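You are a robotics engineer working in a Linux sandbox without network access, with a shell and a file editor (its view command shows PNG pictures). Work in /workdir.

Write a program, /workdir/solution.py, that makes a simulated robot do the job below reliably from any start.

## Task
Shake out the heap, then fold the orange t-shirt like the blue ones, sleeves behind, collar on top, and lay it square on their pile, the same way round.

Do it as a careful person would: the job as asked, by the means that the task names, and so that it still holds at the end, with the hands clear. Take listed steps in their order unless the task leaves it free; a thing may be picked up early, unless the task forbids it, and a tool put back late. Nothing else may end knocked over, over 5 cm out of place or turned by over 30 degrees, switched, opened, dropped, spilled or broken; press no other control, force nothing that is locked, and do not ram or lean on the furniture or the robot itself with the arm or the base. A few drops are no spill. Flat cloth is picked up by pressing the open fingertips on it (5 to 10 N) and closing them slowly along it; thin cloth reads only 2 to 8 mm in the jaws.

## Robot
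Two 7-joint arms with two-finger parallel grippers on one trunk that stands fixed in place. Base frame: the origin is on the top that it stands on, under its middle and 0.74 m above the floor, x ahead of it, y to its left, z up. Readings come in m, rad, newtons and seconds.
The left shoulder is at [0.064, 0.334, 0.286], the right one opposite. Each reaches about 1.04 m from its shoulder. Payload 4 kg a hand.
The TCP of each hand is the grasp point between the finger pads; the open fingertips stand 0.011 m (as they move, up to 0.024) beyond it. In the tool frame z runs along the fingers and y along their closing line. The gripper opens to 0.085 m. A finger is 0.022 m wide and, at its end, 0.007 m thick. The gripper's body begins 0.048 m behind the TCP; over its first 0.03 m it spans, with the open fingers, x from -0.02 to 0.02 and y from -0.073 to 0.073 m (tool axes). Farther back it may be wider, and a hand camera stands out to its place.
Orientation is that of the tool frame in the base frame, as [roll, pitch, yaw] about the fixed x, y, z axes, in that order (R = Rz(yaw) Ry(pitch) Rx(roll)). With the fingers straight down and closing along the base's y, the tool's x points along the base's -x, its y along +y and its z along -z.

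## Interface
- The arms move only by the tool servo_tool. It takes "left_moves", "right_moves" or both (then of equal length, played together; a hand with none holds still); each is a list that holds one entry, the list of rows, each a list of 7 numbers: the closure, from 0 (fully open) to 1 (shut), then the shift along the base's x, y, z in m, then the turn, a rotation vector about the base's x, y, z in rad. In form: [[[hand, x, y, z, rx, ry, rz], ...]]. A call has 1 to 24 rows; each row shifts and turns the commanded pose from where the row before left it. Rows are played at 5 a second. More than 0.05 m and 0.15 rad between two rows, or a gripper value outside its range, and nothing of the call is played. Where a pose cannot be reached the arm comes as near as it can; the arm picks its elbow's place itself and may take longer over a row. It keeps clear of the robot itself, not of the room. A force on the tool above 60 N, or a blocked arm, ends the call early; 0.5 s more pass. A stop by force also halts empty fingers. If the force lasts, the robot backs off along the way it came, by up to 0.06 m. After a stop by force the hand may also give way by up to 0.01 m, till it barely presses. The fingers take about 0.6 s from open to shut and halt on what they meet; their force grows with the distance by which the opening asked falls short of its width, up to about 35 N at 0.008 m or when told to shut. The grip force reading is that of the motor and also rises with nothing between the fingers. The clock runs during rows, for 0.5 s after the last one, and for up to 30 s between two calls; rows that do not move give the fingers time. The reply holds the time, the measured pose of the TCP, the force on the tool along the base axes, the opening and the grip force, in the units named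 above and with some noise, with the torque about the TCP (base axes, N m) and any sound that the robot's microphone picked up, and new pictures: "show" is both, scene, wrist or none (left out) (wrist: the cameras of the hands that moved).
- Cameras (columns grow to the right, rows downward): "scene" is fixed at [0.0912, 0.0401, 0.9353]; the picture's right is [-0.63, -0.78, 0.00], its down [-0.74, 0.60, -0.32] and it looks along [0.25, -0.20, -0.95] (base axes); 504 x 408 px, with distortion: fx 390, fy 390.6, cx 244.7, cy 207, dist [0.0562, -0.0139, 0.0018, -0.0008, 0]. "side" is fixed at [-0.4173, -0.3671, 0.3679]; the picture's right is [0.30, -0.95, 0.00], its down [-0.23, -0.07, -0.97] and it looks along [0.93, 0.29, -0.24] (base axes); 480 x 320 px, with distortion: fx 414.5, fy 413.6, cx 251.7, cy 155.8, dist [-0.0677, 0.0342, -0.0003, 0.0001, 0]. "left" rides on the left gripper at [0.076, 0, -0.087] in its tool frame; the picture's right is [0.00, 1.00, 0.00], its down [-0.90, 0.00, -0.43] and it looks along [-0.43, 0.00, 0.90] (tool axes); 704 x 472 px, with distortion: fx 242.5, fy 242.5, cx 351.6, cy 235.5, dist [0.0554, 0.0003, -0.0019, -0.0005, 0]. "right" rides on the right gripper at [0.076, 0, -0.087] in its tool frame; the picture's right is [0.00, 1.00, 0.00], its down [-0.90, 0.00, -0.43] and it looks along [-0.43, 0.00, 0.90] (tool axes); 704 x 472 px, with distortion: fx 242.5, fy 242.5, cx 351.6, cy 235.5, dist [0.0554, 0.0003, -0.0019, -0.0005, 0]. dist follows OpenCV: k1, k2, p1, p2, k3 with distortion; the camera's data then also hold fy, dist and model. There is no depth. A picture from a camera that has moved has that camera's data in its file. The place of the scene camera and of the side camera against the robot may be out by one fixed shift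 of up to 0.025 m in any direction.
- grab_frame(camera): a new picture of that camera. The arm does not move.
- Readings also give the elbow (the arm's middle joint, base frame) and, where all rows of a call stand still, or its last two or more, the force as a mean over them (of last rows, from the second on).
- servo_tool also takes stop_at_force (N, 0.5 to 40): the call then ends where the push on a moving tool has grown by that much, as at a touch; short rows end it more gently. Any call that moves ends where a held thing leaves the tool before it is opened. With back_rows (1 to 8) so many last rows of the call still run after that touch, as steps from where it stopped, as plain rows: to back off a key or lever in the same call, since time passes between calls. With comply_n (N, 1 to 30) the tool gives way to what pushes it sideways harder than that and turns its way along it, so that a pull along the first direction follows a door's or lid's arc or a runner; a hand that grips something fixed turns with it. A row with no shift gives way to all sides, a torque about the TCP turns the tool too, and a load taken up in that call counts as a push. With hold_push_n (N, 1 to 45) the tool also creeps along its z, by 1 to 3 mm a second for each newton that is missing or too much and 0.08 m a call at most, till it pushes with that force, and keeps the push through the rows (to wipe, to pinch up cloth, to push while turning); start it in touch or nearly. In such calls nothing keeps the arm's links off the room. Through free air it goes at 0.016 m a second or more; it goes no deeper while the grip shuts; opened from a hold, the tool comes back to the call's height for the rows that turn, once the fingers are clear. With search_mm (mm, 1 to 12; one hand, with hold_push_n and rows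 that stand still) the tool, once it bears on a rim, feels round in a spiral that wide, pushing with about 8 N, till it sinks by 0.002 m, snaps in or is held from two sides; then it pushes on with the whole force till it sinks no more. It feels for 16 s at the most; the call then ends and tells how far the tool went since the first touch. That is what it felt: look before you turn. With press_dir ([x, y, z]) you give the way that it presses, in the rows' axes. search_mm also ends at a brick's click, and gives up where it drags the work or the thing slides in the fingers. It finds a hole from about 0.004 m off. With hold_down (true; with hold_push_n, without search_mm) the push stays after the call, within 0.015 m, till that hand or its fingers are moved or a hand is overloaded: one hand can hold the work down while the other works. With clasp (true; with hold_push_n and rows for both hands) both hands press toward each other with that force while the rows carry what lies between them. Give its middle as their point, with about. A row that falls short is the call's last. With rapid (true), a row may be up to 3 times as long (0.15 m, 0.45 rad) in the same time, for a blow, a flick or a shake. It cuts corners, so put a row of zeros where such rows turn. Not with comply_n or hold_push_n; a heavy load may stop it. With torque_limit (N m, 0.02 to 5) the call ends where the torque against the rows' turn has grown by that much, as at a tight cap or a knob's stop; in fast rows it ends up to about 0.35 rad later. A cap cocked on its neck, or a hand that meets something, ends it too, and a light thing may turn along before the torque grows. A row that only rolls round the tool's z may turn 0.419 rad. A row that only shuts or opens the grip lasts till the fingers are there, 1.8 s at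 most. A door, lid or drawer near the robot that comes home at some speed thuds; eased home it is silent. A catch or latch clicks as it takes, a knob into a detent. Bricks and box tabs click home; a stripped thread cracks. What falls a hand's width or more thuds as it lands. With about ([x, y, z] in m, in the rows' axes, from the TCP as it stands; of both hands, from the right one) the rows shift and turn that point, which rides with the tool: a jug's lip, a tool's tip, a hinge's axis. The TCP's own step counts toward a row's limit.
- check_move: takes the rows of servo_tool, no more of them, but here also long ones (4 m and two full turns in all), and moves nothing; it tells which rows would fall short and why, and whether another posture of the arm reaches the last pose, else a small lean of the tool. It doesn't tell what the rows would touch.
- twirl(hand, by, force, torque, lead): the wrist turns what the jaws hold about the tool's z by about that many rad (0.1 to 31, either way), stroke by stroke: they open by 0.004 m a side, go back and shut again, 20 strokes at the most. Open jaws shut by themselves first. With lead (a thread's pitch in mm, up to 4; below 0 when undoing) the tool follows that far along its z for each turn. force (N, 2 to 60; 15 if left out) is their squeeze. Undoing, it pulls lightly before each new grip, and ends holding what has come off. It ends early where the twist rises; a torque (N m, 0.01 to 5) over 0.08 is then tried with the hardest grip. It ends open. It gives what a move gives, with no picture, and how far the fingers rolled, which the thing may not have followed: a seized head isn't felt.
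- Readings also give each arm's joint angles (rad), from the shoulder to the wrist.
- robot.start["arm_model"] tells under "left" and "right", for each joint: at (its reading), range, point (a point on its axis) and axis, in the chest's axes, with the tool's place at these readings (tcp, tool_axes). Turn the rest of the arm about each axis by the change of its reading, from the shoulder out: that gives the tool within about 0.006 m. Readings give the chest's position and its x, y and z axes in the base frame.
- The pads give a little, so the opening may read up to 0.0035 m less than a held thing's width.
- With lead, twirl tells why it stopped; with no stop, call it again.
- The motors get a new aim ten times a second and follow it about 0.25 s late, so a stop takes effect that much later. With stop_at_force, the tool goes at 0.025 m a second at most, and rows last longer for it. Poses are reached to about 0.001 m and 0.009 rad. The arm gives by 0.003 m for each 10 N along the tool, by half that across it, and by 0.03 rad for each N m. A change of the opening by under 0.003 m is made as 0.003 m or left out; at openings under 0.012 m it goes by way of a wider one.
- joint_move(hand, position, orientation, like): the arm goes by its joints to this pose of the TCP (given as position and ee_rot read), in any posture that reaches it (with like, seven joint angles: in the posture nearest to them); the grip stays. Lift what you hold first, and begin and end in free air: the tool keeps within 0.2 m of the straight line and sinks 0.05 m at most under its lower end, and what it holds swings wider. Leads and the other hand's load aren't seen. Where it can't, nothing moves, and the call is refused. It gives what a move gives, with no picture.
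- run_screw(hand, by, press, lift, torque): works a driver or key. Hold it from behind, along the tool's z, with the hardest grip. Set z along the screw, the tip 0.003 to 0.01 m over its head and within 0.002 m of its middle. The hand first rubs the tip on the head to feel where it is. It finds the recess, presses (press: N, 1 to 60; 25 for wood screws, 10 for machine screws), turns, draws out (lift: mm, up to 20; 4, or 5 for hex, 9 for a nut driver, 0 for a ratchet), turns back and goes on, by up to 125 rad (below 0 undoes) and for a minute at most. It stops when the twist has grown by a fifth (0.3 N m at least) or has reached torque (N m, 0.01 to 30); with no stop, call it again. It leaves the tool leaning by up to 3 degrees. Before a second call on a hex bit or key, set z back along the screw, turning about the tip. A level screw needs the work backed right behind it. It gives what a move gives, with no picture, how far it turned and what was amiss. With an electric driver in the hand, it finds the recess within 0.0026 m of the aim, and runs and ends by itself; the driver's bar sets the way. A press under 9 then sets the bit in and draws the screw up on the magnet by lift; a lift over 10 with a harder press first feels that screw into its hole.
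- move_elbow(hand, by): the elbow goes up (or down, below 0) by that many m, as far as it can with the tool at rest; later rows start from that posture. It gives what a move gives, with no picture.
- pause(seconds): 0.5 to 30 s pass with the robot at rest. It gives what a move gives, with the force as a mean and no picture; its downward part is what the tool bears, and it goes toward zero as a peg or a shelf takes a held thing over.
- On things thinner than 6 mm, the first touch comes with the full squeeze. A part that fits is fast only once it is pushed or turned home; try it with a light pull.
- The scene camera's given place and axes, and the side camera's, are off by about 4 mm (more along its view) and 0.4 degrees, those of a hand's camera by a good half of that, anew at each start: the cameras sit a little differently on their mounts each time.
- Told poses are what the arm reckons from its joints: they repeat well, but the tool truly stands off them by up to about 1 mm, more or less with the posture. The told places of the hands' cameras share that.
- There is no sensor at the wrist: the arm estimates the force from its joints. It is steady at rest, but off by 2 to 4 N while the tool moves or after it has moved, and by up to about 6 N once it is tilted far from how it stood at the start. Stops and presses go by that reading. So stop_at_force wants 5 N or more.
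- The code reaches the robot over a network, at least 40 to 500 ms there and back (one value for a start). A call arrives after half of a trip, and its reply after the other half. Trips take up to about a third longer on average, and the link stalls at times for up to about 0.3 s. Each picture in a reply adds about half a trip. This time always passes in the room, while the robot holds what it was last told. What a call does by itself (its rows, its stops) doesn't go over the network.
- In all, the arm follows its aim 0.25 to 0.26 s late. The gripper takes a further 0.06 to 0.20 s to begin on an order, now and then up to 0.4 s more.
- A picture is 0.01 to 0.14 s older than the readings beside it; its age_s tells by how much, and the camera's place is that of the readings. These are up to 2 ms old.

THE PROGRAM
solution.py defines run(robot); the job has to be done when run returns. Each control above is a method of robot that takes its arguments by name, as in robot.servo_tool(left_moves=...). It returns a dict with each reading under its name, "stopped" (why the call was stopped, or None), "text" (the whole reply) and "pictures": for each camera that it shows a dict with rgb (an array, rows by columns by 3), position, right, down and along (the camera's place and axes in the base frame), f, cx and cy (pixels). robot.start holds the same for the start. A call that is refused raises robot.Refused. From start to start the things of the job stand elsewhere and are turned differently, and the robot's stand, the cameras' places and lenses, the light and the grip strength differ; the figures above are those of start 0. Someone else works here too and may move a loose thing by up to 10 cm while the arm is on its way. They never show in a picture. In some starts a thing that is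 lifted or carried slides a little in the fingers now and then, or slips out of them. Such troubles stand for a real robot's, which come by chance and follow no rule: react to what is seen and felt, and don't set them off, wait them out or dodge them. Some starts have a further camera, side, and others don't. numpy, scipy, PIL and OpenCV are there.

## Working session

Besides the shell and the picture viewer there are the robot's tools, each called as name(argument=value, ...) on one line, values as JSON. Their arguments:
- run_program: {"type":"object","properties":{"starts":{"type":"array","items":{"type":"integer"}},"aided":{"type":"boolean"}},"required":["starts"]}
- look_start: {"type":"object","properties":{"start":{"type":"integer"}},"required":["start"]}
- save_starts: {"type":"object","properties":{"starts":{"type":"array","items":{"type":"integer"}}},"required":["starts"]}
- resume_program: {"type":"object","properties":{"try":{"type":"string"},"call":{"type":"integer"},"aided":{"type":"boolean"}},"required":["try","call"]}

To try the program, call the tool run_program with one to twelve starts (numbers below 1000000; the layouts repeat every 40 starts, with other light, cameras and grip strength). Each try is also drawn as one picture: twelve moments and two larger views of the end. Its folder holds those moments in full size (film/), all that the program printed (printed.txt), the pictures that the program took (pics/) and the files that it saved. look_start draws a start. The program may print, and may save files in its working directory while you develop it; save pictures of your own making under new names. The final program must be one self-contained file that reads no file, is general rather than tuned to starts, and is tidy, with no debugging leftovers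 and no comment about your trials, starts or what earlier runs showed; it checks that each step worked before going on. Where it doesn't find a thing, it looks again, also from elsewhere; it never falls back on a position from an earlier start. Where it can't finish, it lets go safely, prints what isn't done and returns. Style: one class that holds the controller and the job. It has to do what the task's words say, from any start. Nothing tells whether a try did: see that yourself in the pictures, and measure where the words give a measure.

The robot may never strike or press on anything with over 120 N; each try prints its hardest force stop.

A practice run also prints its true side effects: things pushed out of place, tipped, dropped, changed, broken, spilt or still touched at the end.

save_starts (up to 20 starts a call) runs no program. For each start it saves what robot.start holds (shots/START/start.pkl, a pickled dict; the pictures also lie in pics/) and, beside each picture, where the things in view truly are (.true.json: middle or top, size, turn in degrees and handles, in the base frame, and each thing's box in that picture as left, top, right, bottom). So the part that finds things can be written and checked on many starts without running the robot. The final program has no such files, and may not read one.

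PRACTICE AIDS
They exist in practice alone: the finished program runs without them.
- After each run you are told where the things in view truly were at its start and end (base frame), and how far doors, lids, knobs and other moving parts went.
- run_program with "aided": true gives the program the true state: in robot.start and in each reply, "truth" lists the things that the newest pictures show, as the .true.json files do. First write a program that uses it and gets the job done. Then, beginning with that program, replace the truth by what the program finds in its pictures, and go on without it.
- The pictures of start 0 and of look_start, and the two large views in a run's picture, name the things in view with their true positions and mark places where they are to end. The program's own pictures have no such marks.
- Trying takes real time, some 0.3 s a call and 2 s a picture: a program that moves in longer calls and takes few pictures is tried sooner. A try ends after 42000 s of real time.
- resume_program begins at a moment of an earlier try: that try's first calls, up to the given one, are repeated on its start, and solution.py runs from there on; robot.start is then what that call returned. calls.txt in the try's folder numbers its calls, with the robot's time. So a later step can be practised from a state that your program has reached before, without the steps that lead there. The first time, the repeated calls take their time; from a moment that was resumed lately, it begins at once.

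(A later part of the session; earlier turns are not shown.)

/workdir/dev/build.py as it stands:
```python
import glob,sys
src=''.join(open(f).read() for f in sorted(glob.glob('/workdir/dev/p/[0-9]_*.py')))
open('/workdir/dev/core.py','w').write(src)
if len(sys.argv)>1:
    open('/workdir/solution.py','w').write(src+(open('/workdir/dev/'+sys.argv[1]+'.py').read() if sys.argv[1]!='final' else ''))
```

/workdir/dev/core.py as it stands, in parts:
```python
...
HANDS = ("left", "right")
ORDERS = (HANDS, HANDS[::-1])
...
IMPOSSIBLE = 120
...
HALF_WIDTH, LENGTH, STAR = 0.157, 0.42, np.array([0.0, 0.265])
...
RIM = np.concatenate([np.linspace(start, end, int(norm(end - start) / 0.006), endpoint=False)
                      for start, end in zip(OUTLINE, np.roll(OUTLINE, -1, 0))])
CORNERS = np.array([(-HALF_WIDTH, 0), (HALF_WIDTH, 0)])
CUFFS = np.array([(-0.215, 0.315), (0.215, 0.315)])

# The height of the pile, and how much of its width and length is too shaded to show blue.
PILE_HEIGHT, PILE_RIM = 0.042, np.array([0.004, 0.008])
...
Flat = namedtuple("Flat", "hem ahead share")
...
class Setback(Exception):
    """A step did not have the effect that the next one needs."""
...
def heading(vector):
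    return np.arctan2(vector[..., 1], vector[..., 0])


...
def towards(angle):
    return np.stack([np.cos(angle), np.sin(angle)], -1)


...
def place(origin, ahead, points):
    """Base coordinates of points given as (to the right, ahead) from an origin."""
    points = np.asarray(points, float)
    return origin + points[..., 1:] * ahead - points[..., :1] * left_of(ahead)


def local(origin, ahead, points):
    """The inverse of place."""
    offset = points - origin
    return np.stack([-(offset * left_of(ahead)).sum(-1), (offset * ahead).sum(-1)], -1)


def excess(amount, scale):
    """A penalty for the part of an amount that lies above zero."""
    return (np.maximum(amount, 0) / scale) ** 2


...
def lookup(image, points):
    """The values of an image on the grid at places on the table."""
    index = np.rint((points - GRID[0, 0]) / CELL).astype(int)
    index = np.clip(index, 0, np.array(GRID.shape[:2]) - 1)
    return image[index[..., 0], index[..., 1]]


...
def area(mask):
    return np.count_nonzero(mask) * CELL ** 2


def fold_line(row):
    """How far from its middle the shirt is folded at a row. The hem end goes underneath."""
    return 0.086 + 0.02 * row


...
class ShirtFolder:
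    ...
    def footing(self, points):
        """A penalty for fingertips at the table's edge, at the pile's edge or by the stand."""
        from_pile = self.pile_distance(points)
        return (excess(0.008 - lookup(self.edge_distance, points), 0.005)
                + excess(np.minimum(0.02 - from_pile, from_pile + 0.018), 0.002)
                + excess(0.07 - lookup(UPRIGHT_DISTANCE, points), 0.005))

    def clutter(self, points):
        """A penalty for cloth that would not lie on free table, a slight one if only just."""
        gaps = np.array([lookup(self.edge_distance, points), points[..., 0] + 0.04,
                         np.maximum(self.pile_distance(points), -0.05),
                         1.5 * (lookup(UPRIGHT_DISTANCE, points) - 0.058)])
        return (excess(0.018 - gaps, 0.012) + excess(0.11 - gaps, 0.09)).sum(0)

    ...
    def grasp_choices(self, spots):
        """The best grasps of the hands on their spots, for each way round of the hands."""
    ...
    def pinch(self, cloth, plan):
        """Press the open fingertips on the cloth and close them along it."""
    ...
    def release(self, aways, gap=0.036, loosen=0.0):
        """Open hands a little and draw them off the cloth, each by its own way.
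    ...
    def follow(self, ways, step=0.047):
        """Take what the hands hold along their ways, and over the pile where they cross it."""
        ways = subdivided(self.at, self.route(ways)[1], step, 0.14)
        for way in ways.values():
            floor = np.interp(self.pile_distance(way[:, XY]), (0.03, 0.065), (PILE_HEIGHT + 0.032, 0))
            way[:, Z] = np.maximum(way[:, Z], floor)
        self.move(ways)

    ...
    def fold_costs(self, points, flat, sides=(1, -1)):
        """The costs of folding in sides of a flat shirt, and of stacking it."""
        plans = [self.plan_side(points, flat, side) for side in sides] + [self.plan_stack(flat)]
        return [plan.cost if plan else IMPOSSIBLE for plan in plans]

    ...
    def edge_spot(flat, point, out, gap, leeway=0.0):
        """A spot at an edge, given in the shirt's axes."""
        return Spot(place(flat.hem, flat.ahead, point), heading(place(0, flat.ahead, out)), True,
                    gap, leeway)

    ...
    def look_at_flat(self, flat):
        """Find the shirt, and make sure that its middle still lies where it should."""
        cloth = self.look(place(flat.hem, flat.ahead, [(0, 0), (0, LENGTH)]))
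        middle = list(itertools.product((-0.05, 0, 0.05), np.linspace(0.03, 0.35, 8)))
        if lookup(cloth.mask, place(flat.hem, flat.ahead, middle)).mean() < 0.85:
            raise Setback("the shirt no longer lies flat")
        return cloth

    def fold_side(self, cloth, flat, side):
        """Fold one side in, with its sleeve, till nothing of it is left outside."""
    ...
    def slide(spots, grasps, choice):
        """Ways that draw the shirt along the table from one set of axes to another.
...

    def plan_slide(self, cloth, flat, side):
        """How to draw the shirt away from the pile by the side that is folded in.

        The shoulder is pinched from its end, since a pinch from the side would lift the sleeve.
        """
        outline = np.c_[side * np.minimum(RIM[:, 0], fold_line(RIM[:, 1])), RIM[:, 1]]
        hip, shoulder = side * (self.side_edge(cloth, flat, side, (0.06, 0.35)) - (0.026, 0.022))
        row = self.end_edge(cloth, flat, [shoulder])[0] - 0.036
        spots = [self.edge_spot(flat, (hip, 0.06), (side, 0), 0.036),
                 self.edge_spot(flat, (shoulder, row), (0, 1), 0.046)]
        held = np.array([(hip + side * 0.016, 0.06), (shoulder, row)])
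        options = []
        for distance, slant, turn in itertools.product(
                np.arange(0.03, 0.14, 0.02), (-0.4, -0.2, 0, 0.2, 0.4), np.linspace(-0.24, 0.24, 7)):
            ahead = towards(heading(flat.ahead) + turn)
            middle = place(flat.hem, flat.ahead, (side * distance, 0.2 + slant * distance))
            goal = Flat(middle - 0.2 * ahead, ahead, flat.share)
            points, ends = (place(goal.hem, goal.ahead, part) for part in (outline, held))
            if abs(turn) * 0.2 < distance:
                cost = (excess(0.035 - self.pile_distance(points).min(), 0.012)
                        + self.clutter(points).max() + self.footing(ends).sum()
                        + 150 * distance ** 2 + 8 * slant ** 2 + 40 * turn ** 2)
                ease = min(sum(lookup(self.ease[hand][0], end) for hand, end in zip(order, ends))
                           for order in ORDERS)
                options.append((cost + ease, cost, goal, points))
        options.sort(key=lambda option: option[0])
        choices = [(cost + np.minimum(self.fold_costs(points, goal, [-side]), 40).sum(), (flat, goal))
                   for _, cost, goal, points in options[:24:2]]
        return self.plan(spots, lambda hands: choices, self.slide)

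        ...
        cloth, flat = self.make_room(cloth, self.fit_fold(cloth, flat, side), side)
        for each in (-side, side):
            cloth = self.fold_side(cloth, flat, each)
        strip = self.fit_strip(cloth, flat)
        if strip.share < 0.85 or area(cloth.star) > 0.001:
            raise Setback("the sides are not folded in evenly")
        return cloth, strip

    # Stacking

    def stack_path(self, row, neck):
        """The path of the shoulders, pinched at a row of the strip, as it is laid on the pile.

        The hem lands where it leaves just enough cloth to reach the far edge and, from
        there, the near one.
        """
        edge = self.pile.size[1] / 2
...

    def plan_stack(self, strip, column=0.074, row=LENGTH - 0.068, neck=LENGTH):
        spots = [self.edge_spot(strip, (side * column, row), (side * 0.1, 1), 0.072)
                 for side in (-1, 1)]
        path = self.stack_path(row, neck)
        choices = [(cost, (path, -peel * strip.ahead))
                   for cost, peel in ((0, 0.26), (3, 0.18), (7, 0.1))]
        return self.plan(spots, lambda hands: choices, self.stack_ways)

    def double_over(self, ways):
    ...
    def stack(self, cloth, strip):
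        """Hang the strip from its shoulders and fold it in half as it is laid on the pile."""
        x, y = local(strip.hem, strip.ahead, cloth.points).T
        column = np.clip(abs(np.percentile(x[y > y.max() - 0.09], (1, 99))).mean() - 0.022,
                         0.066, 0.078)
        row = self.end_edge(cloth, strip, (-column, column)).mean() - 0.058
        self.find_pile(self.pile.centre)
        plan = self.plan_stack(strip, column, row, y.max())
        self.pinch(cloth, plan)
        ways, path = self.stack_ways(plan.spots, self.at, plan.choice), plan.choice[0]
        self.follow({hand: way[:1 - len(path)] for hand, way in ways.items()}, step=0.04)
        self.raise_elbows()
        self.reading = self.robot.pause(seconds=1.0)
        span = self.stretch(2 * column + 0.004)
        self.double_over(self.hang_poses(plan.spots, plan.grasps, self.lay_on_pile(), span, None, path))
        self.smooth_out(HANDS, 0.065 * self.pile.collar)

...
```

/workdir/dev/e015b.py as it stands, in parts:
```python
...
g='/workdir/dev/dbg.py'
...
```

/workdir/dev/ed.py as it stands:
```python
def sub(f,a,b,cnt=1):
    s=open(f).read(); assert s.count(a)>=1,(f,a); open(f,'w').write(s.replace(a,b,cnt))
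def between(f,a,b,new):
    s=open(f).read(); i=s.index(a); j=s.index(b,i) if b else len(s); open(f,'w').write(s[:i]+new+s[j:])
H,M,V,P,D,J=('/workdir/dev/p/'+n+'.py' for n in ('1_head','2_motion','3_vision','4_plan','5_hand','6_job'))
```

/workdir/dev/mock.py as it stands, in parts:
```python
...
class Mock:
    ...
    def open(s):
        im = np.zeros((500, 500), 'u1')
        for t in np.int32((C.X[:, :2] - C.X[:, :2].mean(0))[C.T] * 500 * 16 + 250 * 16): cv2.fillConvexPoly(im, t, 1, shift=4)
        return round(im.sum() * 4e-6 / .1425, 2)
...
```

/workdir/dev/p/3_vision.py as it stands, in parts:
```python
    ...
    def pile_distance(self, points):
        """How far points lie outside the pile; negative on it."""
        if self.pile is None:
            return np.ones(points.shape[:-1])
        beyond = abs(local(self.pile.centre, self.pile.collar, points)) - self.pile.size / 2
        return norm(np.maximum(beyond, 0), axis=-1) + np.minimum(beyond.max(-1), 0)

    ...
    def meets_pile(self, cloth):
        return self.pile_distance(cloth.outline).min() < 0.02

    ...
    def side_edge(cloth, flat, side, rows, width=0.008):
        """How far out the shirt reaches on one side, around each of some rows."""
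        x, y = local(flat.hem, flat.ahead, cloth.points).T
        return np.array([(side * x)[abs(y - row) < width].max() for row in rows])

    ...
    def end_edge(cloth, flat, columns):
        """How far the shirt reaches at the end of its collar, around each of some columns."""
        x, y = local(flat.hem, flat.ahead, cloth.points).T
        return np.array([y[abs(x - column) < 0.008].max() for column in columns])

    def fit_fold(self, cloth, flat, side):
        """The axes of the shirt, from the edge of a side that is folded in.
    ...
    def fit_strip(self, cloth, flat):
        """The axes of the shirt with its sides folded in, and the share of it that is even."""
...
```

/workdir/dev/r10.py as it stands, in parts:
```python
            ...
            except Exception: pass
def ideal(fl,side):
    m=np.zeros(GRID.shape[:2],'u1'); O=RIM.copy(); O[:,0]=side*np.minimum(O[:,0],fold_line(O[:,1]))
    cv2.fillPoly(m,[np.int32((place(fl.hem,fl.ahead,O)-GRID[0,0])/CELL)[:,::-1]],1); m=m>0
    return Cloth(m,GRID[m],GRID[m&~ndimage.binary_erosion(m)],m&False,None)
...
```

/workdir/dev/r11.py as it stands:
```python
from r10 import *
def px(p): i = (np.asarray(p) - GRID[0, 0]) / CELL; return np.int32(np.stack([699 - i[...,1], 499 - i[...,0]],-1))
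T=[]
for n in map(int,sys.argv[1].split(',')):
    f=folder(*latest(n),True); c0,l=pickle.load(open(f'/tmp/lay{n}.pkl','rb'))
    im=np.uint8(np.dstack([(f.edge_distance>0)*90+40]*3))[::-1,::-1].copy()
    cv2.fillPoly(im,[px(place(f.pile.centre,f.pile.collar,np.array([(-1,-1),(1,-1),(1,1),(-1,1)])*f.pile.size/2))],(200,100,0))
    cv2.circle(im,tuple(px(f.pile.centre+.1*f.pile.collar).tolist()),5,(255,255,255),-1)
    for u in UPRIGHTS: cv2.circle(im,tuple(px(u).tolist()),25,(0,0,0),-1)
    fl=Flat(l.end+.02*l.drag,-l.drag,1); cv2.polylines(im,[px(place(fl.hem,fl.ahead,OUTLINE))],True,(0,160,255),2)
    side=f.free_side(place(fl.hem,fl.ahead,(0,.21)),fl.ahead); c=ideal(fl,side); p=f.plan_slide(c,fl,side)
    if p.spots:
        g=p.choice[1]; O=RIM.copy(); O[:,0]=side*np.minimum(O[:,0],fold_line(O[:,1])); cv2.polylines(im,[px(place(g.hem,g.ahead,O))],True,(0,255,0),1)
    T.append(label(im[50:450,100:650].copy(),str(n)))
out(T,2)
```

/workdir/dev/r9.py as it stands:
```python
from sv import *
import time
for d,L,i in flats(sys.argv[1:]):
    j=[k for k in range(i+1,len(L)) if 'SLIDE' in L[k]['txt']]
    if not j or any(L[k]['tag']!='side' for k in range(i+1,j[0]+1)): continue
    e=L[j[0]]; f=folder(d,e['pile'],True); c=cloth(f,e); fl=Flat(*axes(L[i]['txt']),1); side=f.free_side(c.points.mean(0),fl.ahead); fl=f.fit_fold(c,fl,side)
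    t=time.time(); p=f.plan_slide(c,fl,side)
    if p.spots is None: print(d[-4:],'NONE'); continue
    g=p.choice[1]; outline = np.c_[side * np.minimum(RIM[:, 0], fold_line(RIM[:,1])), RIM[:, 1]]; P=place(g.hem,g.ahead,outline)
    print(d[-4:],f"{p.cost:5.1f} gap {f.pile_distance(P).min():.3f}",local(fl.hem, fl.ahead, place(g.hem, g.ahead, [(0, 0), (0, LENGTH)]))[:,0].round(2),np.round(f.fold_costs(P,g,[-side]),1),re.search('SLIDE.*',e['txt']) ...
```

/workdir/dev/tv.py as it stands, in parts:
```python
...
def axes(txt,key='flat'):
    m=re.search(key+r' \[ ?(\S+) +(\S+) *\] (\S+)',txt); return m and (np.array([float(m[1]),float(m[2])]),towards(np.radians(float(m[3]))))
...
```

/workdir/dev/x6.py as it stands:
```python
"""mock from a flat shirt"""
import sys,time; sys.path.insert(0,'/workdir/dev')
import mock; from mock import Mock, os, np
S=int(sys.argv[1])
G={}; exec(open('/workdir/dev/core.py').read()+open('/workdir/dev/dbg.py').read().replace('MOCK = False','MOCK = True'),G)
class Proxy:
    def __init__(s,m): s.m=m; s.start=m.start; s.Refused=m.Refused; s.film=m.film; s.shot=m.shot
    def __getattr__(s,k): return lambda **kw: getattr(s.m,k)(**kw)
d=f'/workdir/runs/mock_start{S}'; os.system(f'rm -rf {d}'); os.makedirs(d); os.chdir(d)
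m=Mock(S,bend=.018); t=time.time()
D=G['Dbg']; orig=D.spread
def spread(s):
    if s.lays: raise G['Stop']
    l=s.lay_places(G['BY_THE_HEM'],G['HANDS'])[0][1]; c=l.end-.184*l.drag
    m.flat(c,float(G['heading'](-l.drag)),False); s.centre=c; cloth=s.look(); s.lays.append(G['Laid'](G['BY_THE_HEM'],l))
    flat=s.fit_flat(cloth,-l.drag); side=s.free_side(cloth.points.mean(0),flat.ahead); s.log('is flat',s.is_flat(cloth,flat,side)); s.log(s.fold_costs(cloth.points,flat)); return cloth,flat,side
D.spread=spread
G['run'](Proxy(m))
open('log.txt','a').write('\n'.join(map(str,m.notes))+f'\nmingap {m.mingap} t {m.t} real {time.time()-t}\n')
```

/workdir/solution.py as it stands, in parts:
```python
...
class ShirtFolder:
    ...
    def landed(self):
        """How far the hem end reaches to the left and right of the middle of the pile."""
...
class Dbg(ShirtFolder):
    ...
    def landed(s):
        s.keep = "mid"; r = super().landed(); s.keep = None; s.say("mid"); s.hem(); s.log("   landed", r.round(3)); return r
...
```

```bash
cd /workdir/dev; cat > e015c.py <<'EOF'
from ed import *
between(J,"    def plan_slide(self","    # Stacking",'''    def plan_slide(self, cloth, flat, side, unfolded):
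        """How to draw the shirt by a folded side to where the `unfolded` ones lie clear.

        The shoulder is pinched from its end, since a pinch from the side would lift the sleeve.
        """
        x, y = RIM.T
        outline = np.c_[np.where(np.isin(np.sign(x), unfolded), x,
                                 np.clip(x, -fold_line(y), fold_line(y))), y]
        hip, shoulder = side * (self.side_edge(cloth, flat, side, (0.06, 0.35)) - (0.026, 0.022))
        row = self.end_edge(cloth, flat, [shoulder])[0] - 0.036
        spots = [self.edge_spot(flat, (hip, 0.06), (side, 0), 0.036),
                 self.edge_spot(flat, (shoulder, row), (0, 1), 0.046)]
        held = np.array([(hip + side * 0.016, 0.06), (shoulder, row)])
        options = []
        for distance, slant, turn in itertools.product(
                np.arange(0.03, 0.14, 0.02), np.linspace(-0.6, 0.6, 5), np.linspace(-0.24, 0.24, 7)):
            ahead = towards(heading(flat.ahead) + turn)
            middle = place(flat.hem, flat.ahead, (side * distance, 0.2 + slant * distance))
            goal = Flat(middle - 0.2 * ahead, ahead, flat.share)
            points, ends = (place(goal.hem, goal.ahead, part) for part in (outline, held))
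            cost = (excess(0.035 - self.pile_distance(points).min(), 0.012)
                    + self.clutter(points).max() + self.footing(ends).sum()
                    + 150 * distance ** 2 + 8 * slant ** 2 + 40 * turn ** 2)
            if abs(turn) * 0.2 < distance and cost < IMPOSSIBLE:
                ease = min(sum(lookup(self.ease[hand][0], end) for hand, end in zip(order, ends))
                           for order in ORDERS)
                grasps = self.grasp_choices(dict(zip(HANDS, self.shoulder_spots(goal))))
                options.append((cost + ease + min(40, *(each for each, _ in grasps)), cost, goal, points))
        options.sort(key=lambda option: option[0])
        choices = [(cost + np.minimum(self.fold_costs(points, goal, unfolded), 40).sum(), (flat, goal))
                   for _, cost, goal, points in options[:12]]
        return self.plan(spots, lambda hands: choices, self.slide)

    def draw_aside(self, cloth, flat, side, unfolded=()):
        """Slide the shirt to a better place, if that can be done. Returns it with its axes."""
        plan = self.plan_slide(cloth, flat, side, unfolded)
        if plan.spots is None:
            return cloth, flat
        self.pinch(cloth, plan)
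        self.follow(self.slide(plan.spots, self.at, plan.choice), step=0.025)
        self.release({hand: 0.018 * towards(spot.out) for hand, spot in plan.spots.items()}, gap=0.042)
        cloth = self.look_at_flat(plan.choice[1])
        return cloth, self.fit_fold(cloth, plan.choice[1], side)

    def fold_sides(self, cloth, flat, side):
        """Fold both sides in, the free one first. Returns the strip that is left, and its axes.

        Drawing the shirt clear of the pile in between also pulls its other side flat.
        """
        cloth = self.fold_side(cloth, flat, side)
        flat = self.fit_fold(cloth, flat, side)
        if self.meets_pile(cloth):
            cloth, flat = self.draw_aside(cloth, flat, side, [-side])
        if self.fold_costs(cloth.points, flat, [-side])[0] > 50:
            cloth, flat = self.draw_aside(cloth, flat, side, [-side])
        for each in (-side, side):
            cloth = self.fold_side(cloth, flat, each)
        if self.plan_stack(self.fit_strip(cloth, flat)).cost > 35:
            cloth, flat = self.draw_aside(cloth, flat, -side)
        strip = self.fit_strip(cloth, flat)
        if strip.share < 0.85 or area(cloth.star) > 0.001:
            raise Setback("the sides are not folded in evenly")
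        return cloth, strip

''')
sub(J,'''    def plan_stack(self, strip, column=0.074, row=LENGTH - 0.068, neck=LENGTH):
        spots = [self.edge_spot(strip, (side * column, row), (side * 0.1, 1), 0.072)
                 for side in (-1, 1)]
        path = self.stack_path(row, neck)
        choices = [(cost, (path, -peel * strip.ahead))
                   for cost, peel in ((0, 0.26), (3, 0.18), (7, 0.1))]
        return self.plan(spots, lambda hands: choices, self.stack_ways)
''','''    def shoulder_spots(self, strip, grip=SHOULDER_GRIP):
        return [self.edge_spot(strip, grip * (side, 1), (0.1 * side, 1), 0.072) for side in (-1, 1)]

    def plan_stack(self, strip, grip=SHOULDER_GRIP, neck=LENGTH):
        path = self.stack_path(grip[1], neck)
        choices = [(cost, (path, -peel * strip.ahead))
                   for cost, peel in ((0, 0.26), (3, 0.18), (7, 0.1))]
        return self.plan(self.shoulder_spots(strip, grip), lambda hands: choices, self.stack_ways)
''')
sub(J,"self.plan_stack(strip, column, row, y.max())","self.plan_stack(strip, np.array([column, row]), y.max())")
sub(H,"CUFFS = np.array([(-0.215, 0.315), (0.215, 0.315)])\n","CUFFS = np.array([(-0.215, 0.315), (0.215, 0.315)])\nSHOULDER_GRIP = np.array([0.072, 0.352])\n")
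EOF
python3 e015c.py; python3 build.py dbg; sed -i 's/f.plan_slide(c,fl,side)/f.plan_slide(c,fl,side,[-side])/' r9.py r10.py r11.py
python3 - <<'EOF'
s=open('/workdir/dev/r10.py').read()
s=s.replace("def ideal(fl,side):","def ideal(fl,side,both=False):").replace("    cv2.fillPoly(m,","    if both: O[:,0]=np.clip(O[:,0],-fold_line(O[:,1]),fold_line(O[:,1]))\n    cv2.fillPoly(m,")
s+='''        if f.plan_stack(g).cost>25:
            p=f.plan_slide(ideal(g,side,True),g,-side,())
            print('     back',round(p.cost,1),p.spots and (local(g.hem,g.ahead,place(*p.choice[1][:2],[(0,0),(0,LENGTH)])).round(2).tolist(),round(f.plan_stack(p.choice[1]).cost,1)),flush=True)
'''
open('/workdir/dev/r10.py','w').write(s)
EOF
(python3 r10.py 3,20,15 > /tmp/a.txt 2>&1 &); python3 r10.py 6,29,18; sleep 8; cat /tmp/a.txt
```

```text
6 -0.06 lay 25 gap -0.065 [0.9 9.5] slide  52.8 gap 0.030 [[0.02, 0.03], [0.12, 0.43]] [  0.9 113.2] 9
     back 15.1 ([[-0.12, -0.04], [-0.02, 0.37]], np.float64(7.8))
6 0 lay 25 gap -0.079 [0.8 7.8] slide  53.2 gap 0.013 [[0.02, 0.03], [0.12, 0.43]] [  0.9 116.8] 7
     back 14.7 ([[-0.0, 0.01], [-0.1, 0.41]], np.float64(10.3))
6 0.06 lay 25 gap -0.094 [0.8 3.7] slide  67.5 gap -0.001 [[0.04, 0.01], [0.14, 0.41]] [ 1.1 97.7] 6
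     back 12.3 ([[-0.0, -0.01], [-0.1, 0.4]], np.float64(6.9))
29 -0.06 lay 36 gap -0.060 [3.3 9.3] slide  62.6 gap -0.010 [[0.02, -0.04], [0.12, 0.37]] [ 1.9 20.7] 8
29 0 lay 36 gap -0.071 [0.8 6.7] slide  60.8 gap -0.016 [[0.02, -0.04], [0.12, 0.37]] [ 1.7 22.1] 6
29 0.06 lay 36 gap -0.088 [0.8 3.6] slide  69.6 gap -0.023 [[0.02, -0.04], [0.12, 0.37]] [ 3.8 21.2] 7
18 -0.06 lay 20 gap -0.064 [0.4 3.7] slide  23.6 gap 0.030 [[0.06, 0.0], [0.13, 0.42]] [ 1.6 17.5] 4
18 0 lay 20 gap -0.078 [0.4 2.1] slide  21.5 gap 0.024 [[0.04, 0.01], [0.14, 0.41]] [ 1.5 12.8] 5
18 0.06 lay 20 gap -0.093 [0.3 2.1] slide  19.0 gap 0.026 [[0.1, 0.0], [0.17, 0.42]] [ 0.8 11. ] 3
3 -0.06 lay 25 gap -0.051 [0.9 9.1] slide  42.4 gap 0.003 [[0.0, -0.02], [0.1, 0.38]] [ 2.3 22.3] 7
3 0 lay 25 gap -0.066 [0.8 6.3] slide  43.9 gap 0.021 [[0.02, -0.04], [0.12, 0.37]] [ 2.8 22.2] 7
3 0.06 lay 25 gap -0.080 [0.8 3.6] slide  48.0 gap 0.004 [[0.02, -0.04], [0.12, 0.37]] [ 6.3 21.6] 6
20 -0.06 lay 29 gap -0.058 [0.9 9.3] slide  51.6 gap -0.009 [[0.0, -0.02], [0.1, 0.38]] [ 1.2 22.1] 8
20 0 lay 29 gap -0.076 [0.8 6.8] slide  50.4 gap 0.001 [[0.02, -0.04], [0.12, 0.37]] [ 1.9 22.1] 8
20 0.06 lay 29 gap -0.091 [0.8 3.6] slide  64.0 gap -0.015 [[0.02, -0.04], [0.12, 0.37]] [ 5.2 21.2] 7
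15 -0.06 lay 19 gap -0.041 [1.3 2.6] slide  26.8 gap 0.008 [[0.03, -0.01], [0.07, 0.4]] [ 3.3 11.3] 4
15 0 lay 19 gap -0.060 [1.3 1. ] slide  28.2 gap 0.018 [[0.05, 0.0], [0.09, 0.42]] [ 2.6 13.6] 4
15 0.06 lay 19 gap -0.078 [1.3 1. ] slide  27.9 gap 0.013 [[0.02, -0.04], [0.12, 0.37]] [3.6 9.6] 3
```

```bash
cd /workdir/dev; (timeout 500 python3 x6.py 6 > /tmp/x3.txt 2>&1 &) ; timeout 500 python3 x6.py 20; sleep 15; cat /tmp/x3.txt; for n in 6 20; do cut -c1-200 ../runs/mock_start$n/log.txt | grep -vE "joint_move|truth|overhang|on pile" | tail -32; done; cp -r p p015
```

```text
[65s 24 #24] pinched l [0.044, -0.101, 0.024] F[-0.6, 0.3, 5.1] w0.005 r [0.207, -0.358, 0.025] F[0.1, -0.7, 10.4] w0.005
[91s 30 #35] looked side l [0.36, 0.5, 0.33] F[-1.1, 0.3, -0.9] w0.085 r [0.268, -0.145, 0.463] F[-0.8, -0.2, 1.5] w0.085
   fold edge 1 [0.095 0.094 0.094 0.093 0.093 0.093 0.092 0.09 ] other [0.154 0.154 0.153 0.151 0.143 0.186 0.204 0.217] pile -0.055
  SLIDE 13.2 ([[0.074, 0.001], [0.108, 0.419]], ['left', 'right'])
[111s 35 #43] pinched l [0.118, -0.087, 0.024] F[-0.3, 0.6, 5.7] w0.005 r [0.336, -0.305, 0.024] F[-0.1, -0.5, 5.0] w0.005
[127s 37 #49] looked side l [0.36, 0.5, 0.33] F[-1.4, -0.3, -0.5] w0.085 r [0.205, -0.213, 0.463] F[-0.3, -0.8, 0.3] w0.085
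   fold edge 1 [0.111 0.108 0.105 0.104 0.104 0.1   0.099 0.098] other [0.147 0.149 0.151 0.152 0.153 0.201 0.219 0.224] pile 0.029
   plan 3.8 (0.1s) [[0.16, 0.019], [0.411, -0.144]] {'l': [0.16, 0.02, 0.02, -0.77, 0.0, -0.0], 'r': [0.41, -0.14, 0.02, -0.77, 0.0, -0.0]} 
   plan 7.5 (0.1s) [[0.355, -0.261], [0.256, -0.365]] {'l': [0.36, -0.26, 0.03, 1.04, 0.12, 0.21], 'r': [0.26, -0.36, 0.03, 0.32, 0.23, 0.07]} 
   plan 3.8 (0.1s) [[0.16, 0.019], [0.411, -0.144]] {'l': [0.16, 0.02, 0.02, -0.77, 0.0, -0.0], 'r': [0.41, -0.14, 0.02, -0.77, 0.0, -0.0]} 
[146s 38 #57] pinched l [0.16, 0.02, 0.024] F[-0.1, -0.9, 5.3] w0.005 r [0.411, -0.144, 0.024] F[0.4, 0.9, 6.0] w0.005
[178s 42 #69] looked side l [0.36, 0.5, 0.33] F[0.2, -0.2, -1.4] w0.085 r [0.2, -0.217, 0.463] F[0.0, 0.6, 0.3] w0.085
   plan 3.2 (0.0s) [[-0.02, -0.168], [0.165, -0.394]] {'l': [-0.02, -0.17, 0.02, -0.77, 0.0, -0.0], 'r': [0.17, -0.4, 0.03, -0.77, 0.35, -0.33]} 
[205s 44 #78] pinched l [-0.02, -0.167, 0.024] F[0.7, 0.6, 5.1] w0.005 r [0.172, -0.401, 0.025] F[0.2, 0.0, 10.2] w0.005
[228s 47 #89] looked side l [0.36, 0.5, 0.33] F[-0.2, -0.4, 0.6] w0.085 r [0.2, -0.217, 0.463] F[0.0, -0.6, -0.3] w0.085
   strip [ 0.045 -0.059] -45.5 1.0 [-0.096 -0.009] [0.096 0.415] [np.float64(0.181), np.float64(0.184), np.float64(0.188), np.float64(0.188), np.float64(0.188)]
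   plan 8.3 (0.1s) [[0.343, -0.26], [0.24, -0.361]] {'l': [0.35, -0.26, 0.03, 1.01, 0.13, 0.2], 'r': [0.25, -0.36, 0.03, 0.29, 0.23, 0.07]} 
   strip [ 0.045 -0.059] -45.5 1.0 [-0.096 -0.009] [0.096 0.415] [np.float64(0.181), np.float64(0.184), np.float64(0.188), np.float64(0.188), np.float64(0.188)]
   pile [ 0.478 -0.006] 154.0 [0.2   0.243] True
   plan 9.4 (0.1s) [[0.341, -0.26], [0.24, -0.359]] {'l': [0.34, -0.26, 0.03, 1.01, 0.13, 0.2], 'r': [0.25, -0.36, 0.03, 0.29, 0.23, 0.07]} 
[257s 50 #101] pinched l [0.344, -0.256, 0.026] F[0.3, -0.5, 7.9] w0.005 r [0.245, -0.357, 0.026] F[-0.6, -0.8, 8.6] w0.005
[265s 59 #104] stretched 0.145 -> 0.145 l [0.499, 0.064, 0.468] F[-0.2, 0.9, 0.5] w0.005 r [0.435, -0.066, 0.468] F[0.3, 1.2, -0.4] w0.005
   path {'left': [[0.073, 0.012], [0.073, 0.012], [0.073, -0.144], [0.073, -0.077], [0.073, -0.006], [0.073, 0.039], [0.073, 0.069]], 'right': [[-0.073, 0.012], [-0.073, 0.012], [-0.073, -0.144], [-0.
[265s 59 #106] hang l [0.499, 0.064, 0.468] F[-0.2, 0.9, 0.5] w0.005 r [0.435, -0.066, 0.468] F[0.3, 1.2, -0.4] w0.005
[269s 63 #109] mid l [0.639, -0.004, 0.258] F[0.4, -0.4, 0.6] w0.005 r [0.575, -0.135, 0.258] F[-1.4, 0.3, -0.3] w0.005
   landed [0.002 0.08 ]
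[272s 67 #110] down l [0.448, 0.089, 0.078] F[-1.2, -1.3, -0.7] w0.005 r [0.384, -0.041, 0.078] F[0.0, 0.5, -0.1] w0.005
[286s 69 #115] looked end l [0.36, 0.5, 0.33] F[-1.8, -0.7, -0.4] w0.085 r [0.47, -0.013, 0.413] F[1.1, -0.5, -0.7] w0.085
STACK BAD [[-0.123, -0.117, 0.114, 0.128], [-0.12, -0.113, 0.128, 0.135]]
[286s 69 #115] end l [0.36, 0.5, 0.33] F[-1.8, -0.7, -0.4] w0.085 r [0.47, -0.013, 0.413] F[1.1, -0.5, -0.7] w0.085

mingap 0.019267206038548746 t 286.6999999999967 real 69.48236799240112
[57s 22 #23] pinched l [0.031, 0.175, 0.026] F[0.3, -0.7, 9.4] w0.005 r [0.05, -0.107, 0.025] F[0.4, 0.6, 7.6] w0.005
[87s 28 #35] looked side l [0.36, 0.5, 0.33] F[0.8, 0.7, -1.3] w0.085 r [0.201, 0.029, 0.463] F[-0.3, -1.1, 1.3] w0.085
   fold edge 1 [0.095 0.096 0.096 0.096 0.095 0.095 0.092 0.091] other [0.158 0.157 0.157 0.157 0.148 0.192 0.211 0.225] pile -0.083
  SLIDE 50.3 ([[0.022, 0.006], [0.122, 0.414]], ['left', 'right'])
[106s 38 #43] pinched l [0.1, 0.15, 0.026] F[-0.3, 1.4, 7.6] w0.005 r [0.182, -0.139, 0.025] F[0.6, -0.3, 5.9] w0.005
    move_elbow left [ 0.3  0.6 -0.7  2.4 -0.3  0.8  0.7] -> [ 0.9  0.5  0.   2.4 -0.6  1.   1.2] 1.5
[124s 40 #50] looked side l [0.132, 0.008, 0.463] F[1.4, -1.1, 0.6] w0.085 r [0.36, -0.5, 0.33] F[-0.2, -1.0, -0.0] w0.085
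   fold edge 1 [0.116 0.111 0.105 0.1   0.072 0.093 0.09  0.089] other [0.138 0.141 0.145 0.149 0.15  0.208 0.232 0.184] pile -0.004
   plan 7.8 (0.1s) [[0.23, 0.225], [0.335, -0.042]] {'l': [0.23, 0.22, 0.03, -1.39, 0.04, -0.24], 'r': [0.31, -0.05, 0.02, 1.49, 0.0, 0.0]} 
   plan 22.0 (0.5s) [[0.23, -0.116], [0.088, -0.142]] {'l': [0.23, -0.12, 0.03, 0.15, 0.24, 0.04], 'r': [0.09, -0.14, 0.03, 0.47, 0.21, 0.11]} 
   plan 7.8 (0.0s) [[0.23, 0.225], [0.335, -0.042]] {'l': [0.23, 0.22, 0.03, -1.39, 0.04, -0.24], 'r': [0.31, -0.05, 0.02, 1.49, 0.0, 0.0]} 
[149s 42 #59] pinched l [0.23, 0.22, 0.026] F[-0.9, 0.3, 6.9] w0.005 r [0.31, -0.047, 0.024] F[0.2, -0.9, 4.5] w0.005
[172s 47 #70] looked side l [0.129, 0.01, 0.463] F[0.3, 1.4, 1.0] w0.085 r [0.36, -0.5, 0.33] F[-0.2, -0.3, 0.3] w0.085
   plan 1.3 (0.0s) [[-0.024, 0.178]] {'r': [-0.02, 0.18, 0.02, 1.75, -0.0, 0.0]} 
[191s 48 #77] pinched l [0.36, 0.5, 0.33] F[0.4, 0.1, 0.3] w0.085 r [-0.024, 0.178, 0.024] F[0.3, 0.2, 5.5] w0.005
    move_elbow right [ 0.9  0.6 -0.6  2.  -0.1  0.2  0.5] -> [ 1.4  0.5  0.   2.  -1.1  0.5  1.3] 1.5
[214s 52 #87] looked side l [0.129, 0.01, 0.463] F[0.0, 1.2, 1.9] w0.085 r [0.36, -0.5, 0.33] F[-0.7, -1.7, 1.6] w0.085
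   plan 1.3 (0.0s) [[-0.023, 0.178]] {'r': [-0.02, 0.18, 0.02, 1.75, -0.0, 0.0]} 
[233s 53 #94] pinched l [0.36, 0.5, 0.33] F[0.3, -0.9, -0.3] w0.085 r [-0.023, 0.178, 0.024] F[0.5, 0.4, 5.2] w0.005
    move_elbow right [ 1.1  0.5 -0.4  2.  -0.1  0.2  0.4] -> [ 1.5  0.5  0.   2.  -0.8  0.3  1.1] 1.5
[255s 57 #104] looked side l [0.129, 0.01, 0.463] F[0.2, -0.5, 0.3] w0.085 r [0.36, -0.5, 0.33] F[-0.7, -0.3, 0.6] w0.085
   plan 1.2 (0.0s) [[-0.017, 0.179]] {'r': [-0.02, 0.18, 0.02, 1.75, -0.0, 0.0]} 
[275s 58 #111] pinched l [0.36, 0.5, 0.33] F[-1.3, 0.5, -1.0] w0.085 r [-0.017, 0.179, 0.024] F[0.5, -0.4, 4.7] w0.005
    move_elbow right [ 1.2  0.5 -0.4  2.   0.   0.2  0.3] -> [ 1.5  0.5  0.   2.  -0.8  0.3  1. ] 1.5
[297s 61 #121] looked side l [0.129, 0.01, 0.463] F[0.5, 1.9, -0.6] w0.085 r [0.36, -0.5, 0.33] F[-0.6, -0.8, -1.7] w0.085
   strip [0.093 0.234] -68.9 0.0 [-0.159 -0.04 ] [0.148 0.418] [np.float64(0.289), np.float64(0.277), np.float64(0.232), np.float64(0.261), np.float64(0.291)]
   plan 4.0 (0.1s) [[0.287, -0.069], [0.152, -0.12]] {'l': [0.29, -0.07, 0.03, 0.47, 0.21, 0.11], 'r': [0.15, -0.12, 0.03, 3.41, 0.12, 0.03]} 
   strip [0.093 0.234] -68.9 0.0 [-0.159 -0.04 ] [0.148 0.418] [np.float64(0.289), np.float64(0.277), np.float64(0.232), np.float64(0.261), np.float64(0.291)]
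[297s 61 #121] SETBACK the sides are not folded in evenly l [0.129, 0.01, 0.463] F[0.5, 1.9, -0.6] w0.085 r [0.36, -0.5, 0.33] F[-0.6, -0.8, -1.7] w0.085
[299s 61 #122] end l [0.129, 0.01, 0.513] F[-0.3, 0.7, 0.1] w0.05 r [0.36, -0.5, 0.38] F[0.6, -1.4, 0.8] w0.05

mingap 0.019172436021179257 t 298.9999999999995 real 61.36871004104614
```

```bash
cd /workdir
python3 dev/build.py dbg; python3 -c "import ast;ast.parse(open('solution.py').read())"; grep -n "^CAP" solution.py
```

```text
1774:CAP = 8000
```

run_program(starts=[5003,5005,5007,5011,5015,5016,5020,5022,5026,5029,5033,5036], aided=true)

```text
start 5003: the program ran to its end; ended at 889 s after 390 calls; force stops 0; side effects: none; picture: runs/015_start5003/film.png
truly, at the start (base frame, m): orange t-shirt middle [0.167, -0.134, 0.027], its own corners (two of the hem, then the upper outer ends) [[0.166, -0.145, 0.001], [0.201, -0.098, 0.001], [0.226, -0.067, 0.002], [0.11, -0.206, 0.001]], the middle of its top edge [0.27, -0.103, 0.003], 24% lying open; folded blue t-shirt middle [0.438, 0.062, 0.031], turned 27.0 degrees; folded blue t-shirt middle [0.446, 0.064, 0.01], turned 25.0 degrees
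truly, at the end (base frame, m): orange t-shirt middle [0.225, 0.008, 0.008], its own corners (two of the hem, then the upper outer ends) [[0.018, 0.175, 0.002], [0.3, 0.246, 0.007], [0.387, -0.035, 0.001], [0.111, -0.116, 0.001]], the middle of its top edge [0.284, -0.176, 0.002], 82% lying open

start 5005: the program ran to its end; ended at 469 s after 194 calls; force stops 0; side effects: none; picture: runs/015_start5005/film.png
truly, at the start (base frame, m): orange t-shirt middle [0.355, -0.02, 0.028], its own corners (two of the hem, then the upper outer ends) [[0.334, -0.082, 0.002], [0.423, -0.057, 0.002], [0.451, -0.028, 0.001], [0.271, -0.06, 0.001]], the middle of its top edge [0.382, 0.079, 0.002], 20% lying open; folded blue t-shirt middle [0.424, 0.386, 0.031], turned 82.0 degrees; folded blue t-shirt middle [0.427, 0.4, 0.01], turned 79.0 degrees
truly, at the end (base frame, m): orange t-shirt middle [0.445, 0.391, 0.057], its own corners (two of the hem, then the upper outer ends) [[0.377, 0.413, 0.052], [0.373, 0.425, 0.049], [0.463, 0.474, 0.05], [0.45, 0.299, 0.055]], the middle of its top edge [0.314, 0.42, 0.044], 29% lying open; folded blue t-shirt middle [0.424, 0.386, 0.031], turned 82.0 degrees

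start 5007: the program ran to its end; ended at 517 s after 218 calls; force stops 0; side effects: none; picture: runs/015_start5007/film.png
truly, at the start (base frame, m): orange t-shirt middle [0.196, -0.16, 0.027], its own corners (two of the hem, then the upper outer ends) [[0.188, -0.167, 0.001], [0.245, -0.154, 0.001], [0.284, -0.147, 0.002], [0.106, -0.178, 0.001]], the middle of its top edge [0.294, -0.203, 0.003], 24% lying open; folded blue t-shirt middle [0.509, 0.046, 0.031], turned 32.0 degrees; folded blue t-shirt middle [0.519, 0.051, 0.01], turned 29.0 degrees
truly, at the end (base frame, m): orange t-shirt middle [0.529, 0.042, 0.056], its own corners (two of the hem, then the upper outer ends) [[0.473, 0.117, 0.052], [0.519, 0.118, 0.049], [0.544, 0.058, 0.057], [0.461, 0.029, 0.053]], the middle of its top edge [0.448, 0.111, 0.047], 26% lying open; folded blue t-shirt middle [0.509, 0.046, 0.031], turned 32.0 degrees; folded blue t-shirt middle [0.519, 0.051, 0.01], turned 29.0 degrees

start 5011: the program ran to its end; ended at 326 s after 166 calls; force stops 0; side effects: none; picture: runs/015_start5011/film.png
truly, at the start (base frame, m): orange t-shirt middle [0.191, -0.182, 0.027], its own corners (two of the hem, then the upper outer ends) [[0.197, -0.173, 0.001], [0.145, -0.201, 0.001], [0.109, -0.219, 0.002], [0.273, -0.141, 0.001]], the middle of its top edge [0.085, -0.167, 0.003], 24% lying open; folded blue t-shirt middle [0.48, 0.024, 0.031], turned 56.0 degrees; folded blue t-shirt middle [0.48, 0.027, 0.01], turned 53.0 degrees
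truly, at the end (base frame, m): orange t-shirt middle [0.488, 0.013, 0.055], its own corners (two of the hem, then the upper outer ends) [[0.388, 0.024, 0.049], [0.448, 0.086, 0.048], [0.493, 0.091, 0.051], [0.426, -0.026, 0.058]], the middle of its top edge [0.386, 0.065, 0.043], 28% lying open; folded blue t-shirt middle [0.48, 0.025, 0.031], turned 56.0 degrees; folded blue t-shirt middle [0.48, 0.027, 0.01], turned 53.0 degrees

start 5015: the program ran to its end; ended at 755 s after 351 calls; force stops 0; side effects: none; picture: runs/015_start5015/film.png
truly, at the start (base frame, m): orange t-shirt middle [0.146, -0.094, 0.028], its own corners (two of the hem, then the upper outer ends) [[0.182, -0.149, 0.002], [0.217, -0.064, 0.002], [0.212, -0.024, 0.001], [0.126, -0.185, 0.001]], the middle of its top edge [0.085, -0.013, 0.002], 20% lying open; folded blue t-shirt middle [0.445, 0.095, 0.031], turned 46.0 degrees; folded blue t-shirt middle [0.452, 0.1, 0.01], turned 43.0 degrees
truly, at the end (base frame, m): orange t-shirt middle [0.465, 0.078, 0.057], its own corners (two of the hem, then the upper outer ends) [[0.384, 0.115, 0.053], [0.421, 0.155, 0.051], [0.449, 0.125, 0.051], [0.393, 0.043, 0.056]], the middle of its top edge [0.373, 0.126, 0.043], 27% lying open; folded blue t-shirt middle [0.453, 0.09, 0.031], turned 49.0 degrees

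start 5016: the program ran to its end; ended at 1068 s after 511 calls; force stops 0; side effects: none; picture: runs/015_start5016/film.png
truly, at the start (base frame, m): orange t-shirt middle [0.134, -0.14, 0.027], its own corners (two of the hem, then the upper outer ends) [[0.126, -0.133, 0.001], [0.148, -0.188, 0.001], [0.162, -0.225, 0.002], [0.102, -0.054, 0.001]], the middle of its top edge [0.108, -0.244, 0.003], 25% lying open; folded blue t-shirt middle [0.506, 0.07, 0.031], turned 54.0 degrees; folded blue t-shirt middle [0.507, 0.074, 0.01], turned 51.0 degrees
truly, at the end (base frame, m): orange t-shirt middle [0.517, 0.059, 0.056], its own corners (two of the hem, then the upper outer ends) [[0.437, 0.101, 0.063], [0.457, 0.112, 0.048], [0.469, 0.067, 0.063], [0.452, 0.016, 0.047]], the middle of its top edge [0.454, 0.118, 0.058], 25% lying open; folded blue t-shirt middle [0.506, 0.071, 0.031], turned 54.0 degrees; folded blue t-shirt middle [0.507, 0.074, 0.01], turned 51.0 degrees

start 5020: the program ran to its end; ended at 1010 s after 415 calls; force stops 0; side effects: none; picture: runs/015_start5020/film.png
truly, at the start (base frame, m): orange t-shirt middle [0.146, -0.165, 0.028], its own corners (two of the hem, then the upper outer ends) [[0.181, -0.221, 0.002], [0.218, -0.137, 0.002], [0.214, -0.097, 0.001], [0.124, -0.256, 0.001]], the middle of its top edge [0.086, -0.083, 0.002], 20% lying open; folded blue t-shirt middle [0.441, 0.029, 0.031], turned 54.0 degrees; folded blue t-shirt middle [0.441, 0.033, 0.01], turned 51.0 degrees
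truly, at the end (base frame, m): orange t-shirt middle [0.323, 0.07, 0.019], its own corners (two of the hem, then the upper outer ends) [[0.531, 0.224, 0.017], [0.297, 0.191, 0.008], [0.172, -0.037, 0.006], [0.233, 0.179, 0.005]], the middle of its top edge [0.228, -0.073, 0.007], 43% lying open; folded blue t-shirt middle [0.45, 0.021, 0.031], turned 54.0 degrees

start 5022: the program ran to its end; ended at 958 s after 422 calls; force stops 0; side effects: none; picture: runs/015_start5022/film.png
truly, at the start (base frame, m): orange t-shirt middle [0.185, -0.198, 0.028], its own corners (two of the hem, then the upper outer ends) [[0.238, -0.236, 0.002], [0.24, -0.144, 0.002], [0.22, -0.109, 0.001], [0.2, -0.29, 0.001]], the middle of its top edge [0.098, -0.145, 0.002], 20% lying open; folded blue t-shirt middle [0.47, 0.018, 0.031], turned 71.0 degrees; folded blue t-shirt middle [0.476, 0.027, 0.01], turned 68.0 degrees
truly, at the end (base frame, m): orange t-shirt middle [0.485, 0.016, 0.057], its own corners (two of the hem, then the upper outer ends) [[0.379, 0.026, 0.052], [0.422, 0.081, 0.056], [0.463, 0.03, 0.05], [0.449, -0.012, 0.052]], the middle of its top edge [0.395, 0.043, 0.053], 26% lying open; folded blue t-shirt middle [0.47, 0.018, 0.031], turned 71.0 degrees; folded blue t-shirt middle [0.476, 0.027, 0.01], turned 68.0 degrees

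start 5026: the program ran to its end; ended at 910 s after 419 calls; force stops 0; side effects: none; picture: runs/015_start5026/film.png
truly, at the start (base frame, m): orange t-shirt middle [0.186, -0.197, 0.028], its own corners (two of the hem, then the upper outer ends) [[0.245, -0.225, 0.002], [0.231, -0.134, 0.002], [0.206, -0.102, 0.001], [0.216, -0.285, 0.001]], the middle of its top edge [0.091, -0.159, 0.002], 21% lying open; folded blue t-shirt middle [0.503, 0.052, 0.031], turned 39.0 degrees; folded blue t-shirt middle [0.515, 0.06, 0.01], turned 36.0 degrees
truly, at the end (base frame, m): orange t-shirt middle [0.514, 0.046, 0.057], its own corners (two of the hem, then the upper outer ends) [[0.426, 0.103, 0.043], [0.49, 0.128, 0.056], [0.472, 0.072, 0.065], [0.476, 0.03, 0.057]], the middle of its top edge [0.467, 0.112, 0.057], 25% lying open; folded blue t-shirt middle [0.503, 0.052, 0.031], turned 38.0 degrees; folded blue t-shirt middle [0.515, 0.06, 0.01], turned 36.0 degrees

start 5029: the program ran to its end; ended at 863 s after 331 calls; force stops 0; side effects: none; picture: runs/015_start5029/film.png
truly, at the start (base frame, m): orange t-shirt middle [0.081, -0.151, 0.028], its own corners (two of the hem, then the upper outer ends) [[0.137, -0.119, 0.002], [0.055, -0.079, 0.002], [0.014, -0.081, 0.001], [0.17, -0.177, 0.001]], the middle of its top edge [-0.004, -0.208, 0.002], 20% lying open; folded blue t-shirt middle [0.412, 0.053, 0.031], turned 56.0 degrees; folded blue t-shirt middle [0.412, 0.056, 0.01], turned 53.0 degrees
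truly, at the end (base frame, m): orange t-shirt middle [0.26, 0.049, 0.022], its own corners (two of the hem, then the upper outer ends) [[0.431, -0.144, 0.002], [0.119, -0.153, 0.008], [0.033, 0.168, 0.013], [0.457, 0.16, 0.04]], the middle of its top edge [0.288, 0.155, 0.002], 72% lying open; folded blue t-shirt middle [0.42, 0.045, 0.031], turned 56.0 degrees

start 5033: the program ran to its end; ended at 762 s after 362 calls; force stops 0; side effects: none; picture: runs/015_start5033/film.png
truly, at the start (base frame, m): orange t-shirt middle [0.364, -0.07, 0.028], its own corners (two of the hem, then the upper outer ends) [[0.398, -0.126, 0.002], [0.437, -0.043, 0.002], [0.433, -0.003, 0.001], [0.34, -0.16, 0.001]], the middle of its top edge [0.307, 0.014, 0.002], 21% lying open; folded blue t-shirt middle [0.423, 0.319, 0.031], turned 99.0 degrees; folded blue t-shirt middle [0.421, 0.321, 0.01], turned 97.0 degrees
truly, at the end (base frame, m): orange t-shirt middle [0.436, 0.325, 0.056], its own corners (two of the hem, then the upper outer ends) [[0.345, 0.286, 0.051], [0.346, 0.329, 0.052], [0.39, 0.347, 0.051], [0.422, 0.247, 0.046]], the middle of its top edge [0.329, 0.297, 0.049], 26% lying open; folded blue t-shirt middle [0.423, 0.319, 0.031], turned 99.0 degrees

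start 5036: the program ran to its end; ended at 1025 s after 447 calls; force stops 0; side effects: none; picture: runs/015_start5036/film.png
truly, at the start (base frame, m): orange t-shirt middle [0.179, -0.18, 0.028], its own corners (two of the hem, then the upper outer ends) [[0.186, -0.115, 0.002], [0.105, -0.159, 0.002], [0.084, -0.193, 0.001], [0.252, -0.123, 0.001]], the middle of its top edge [0.176, -0.282, 0.002], 20% lying open; folded blue t-shirt middle [0.449, -0.011, 0.031], turned 42.0 degrees; folded blue t-shirt middle [0.458, -0.005, 0.01], turned 40.0 degrees
truly, at the end (base frame, m): orange t-shirt middle [0.296, -0.009, 0.013], its own corners (two of the hem, then the upper outer ends) [[0.191, 0.029, 0.008], [0.425, 0.224, 0.003], [0.128, 0.133, 0.002], [0.371, -0.27, 0.014]], the middle of its top edge [0.181, -0.121, 0.002], 59% lying open
```

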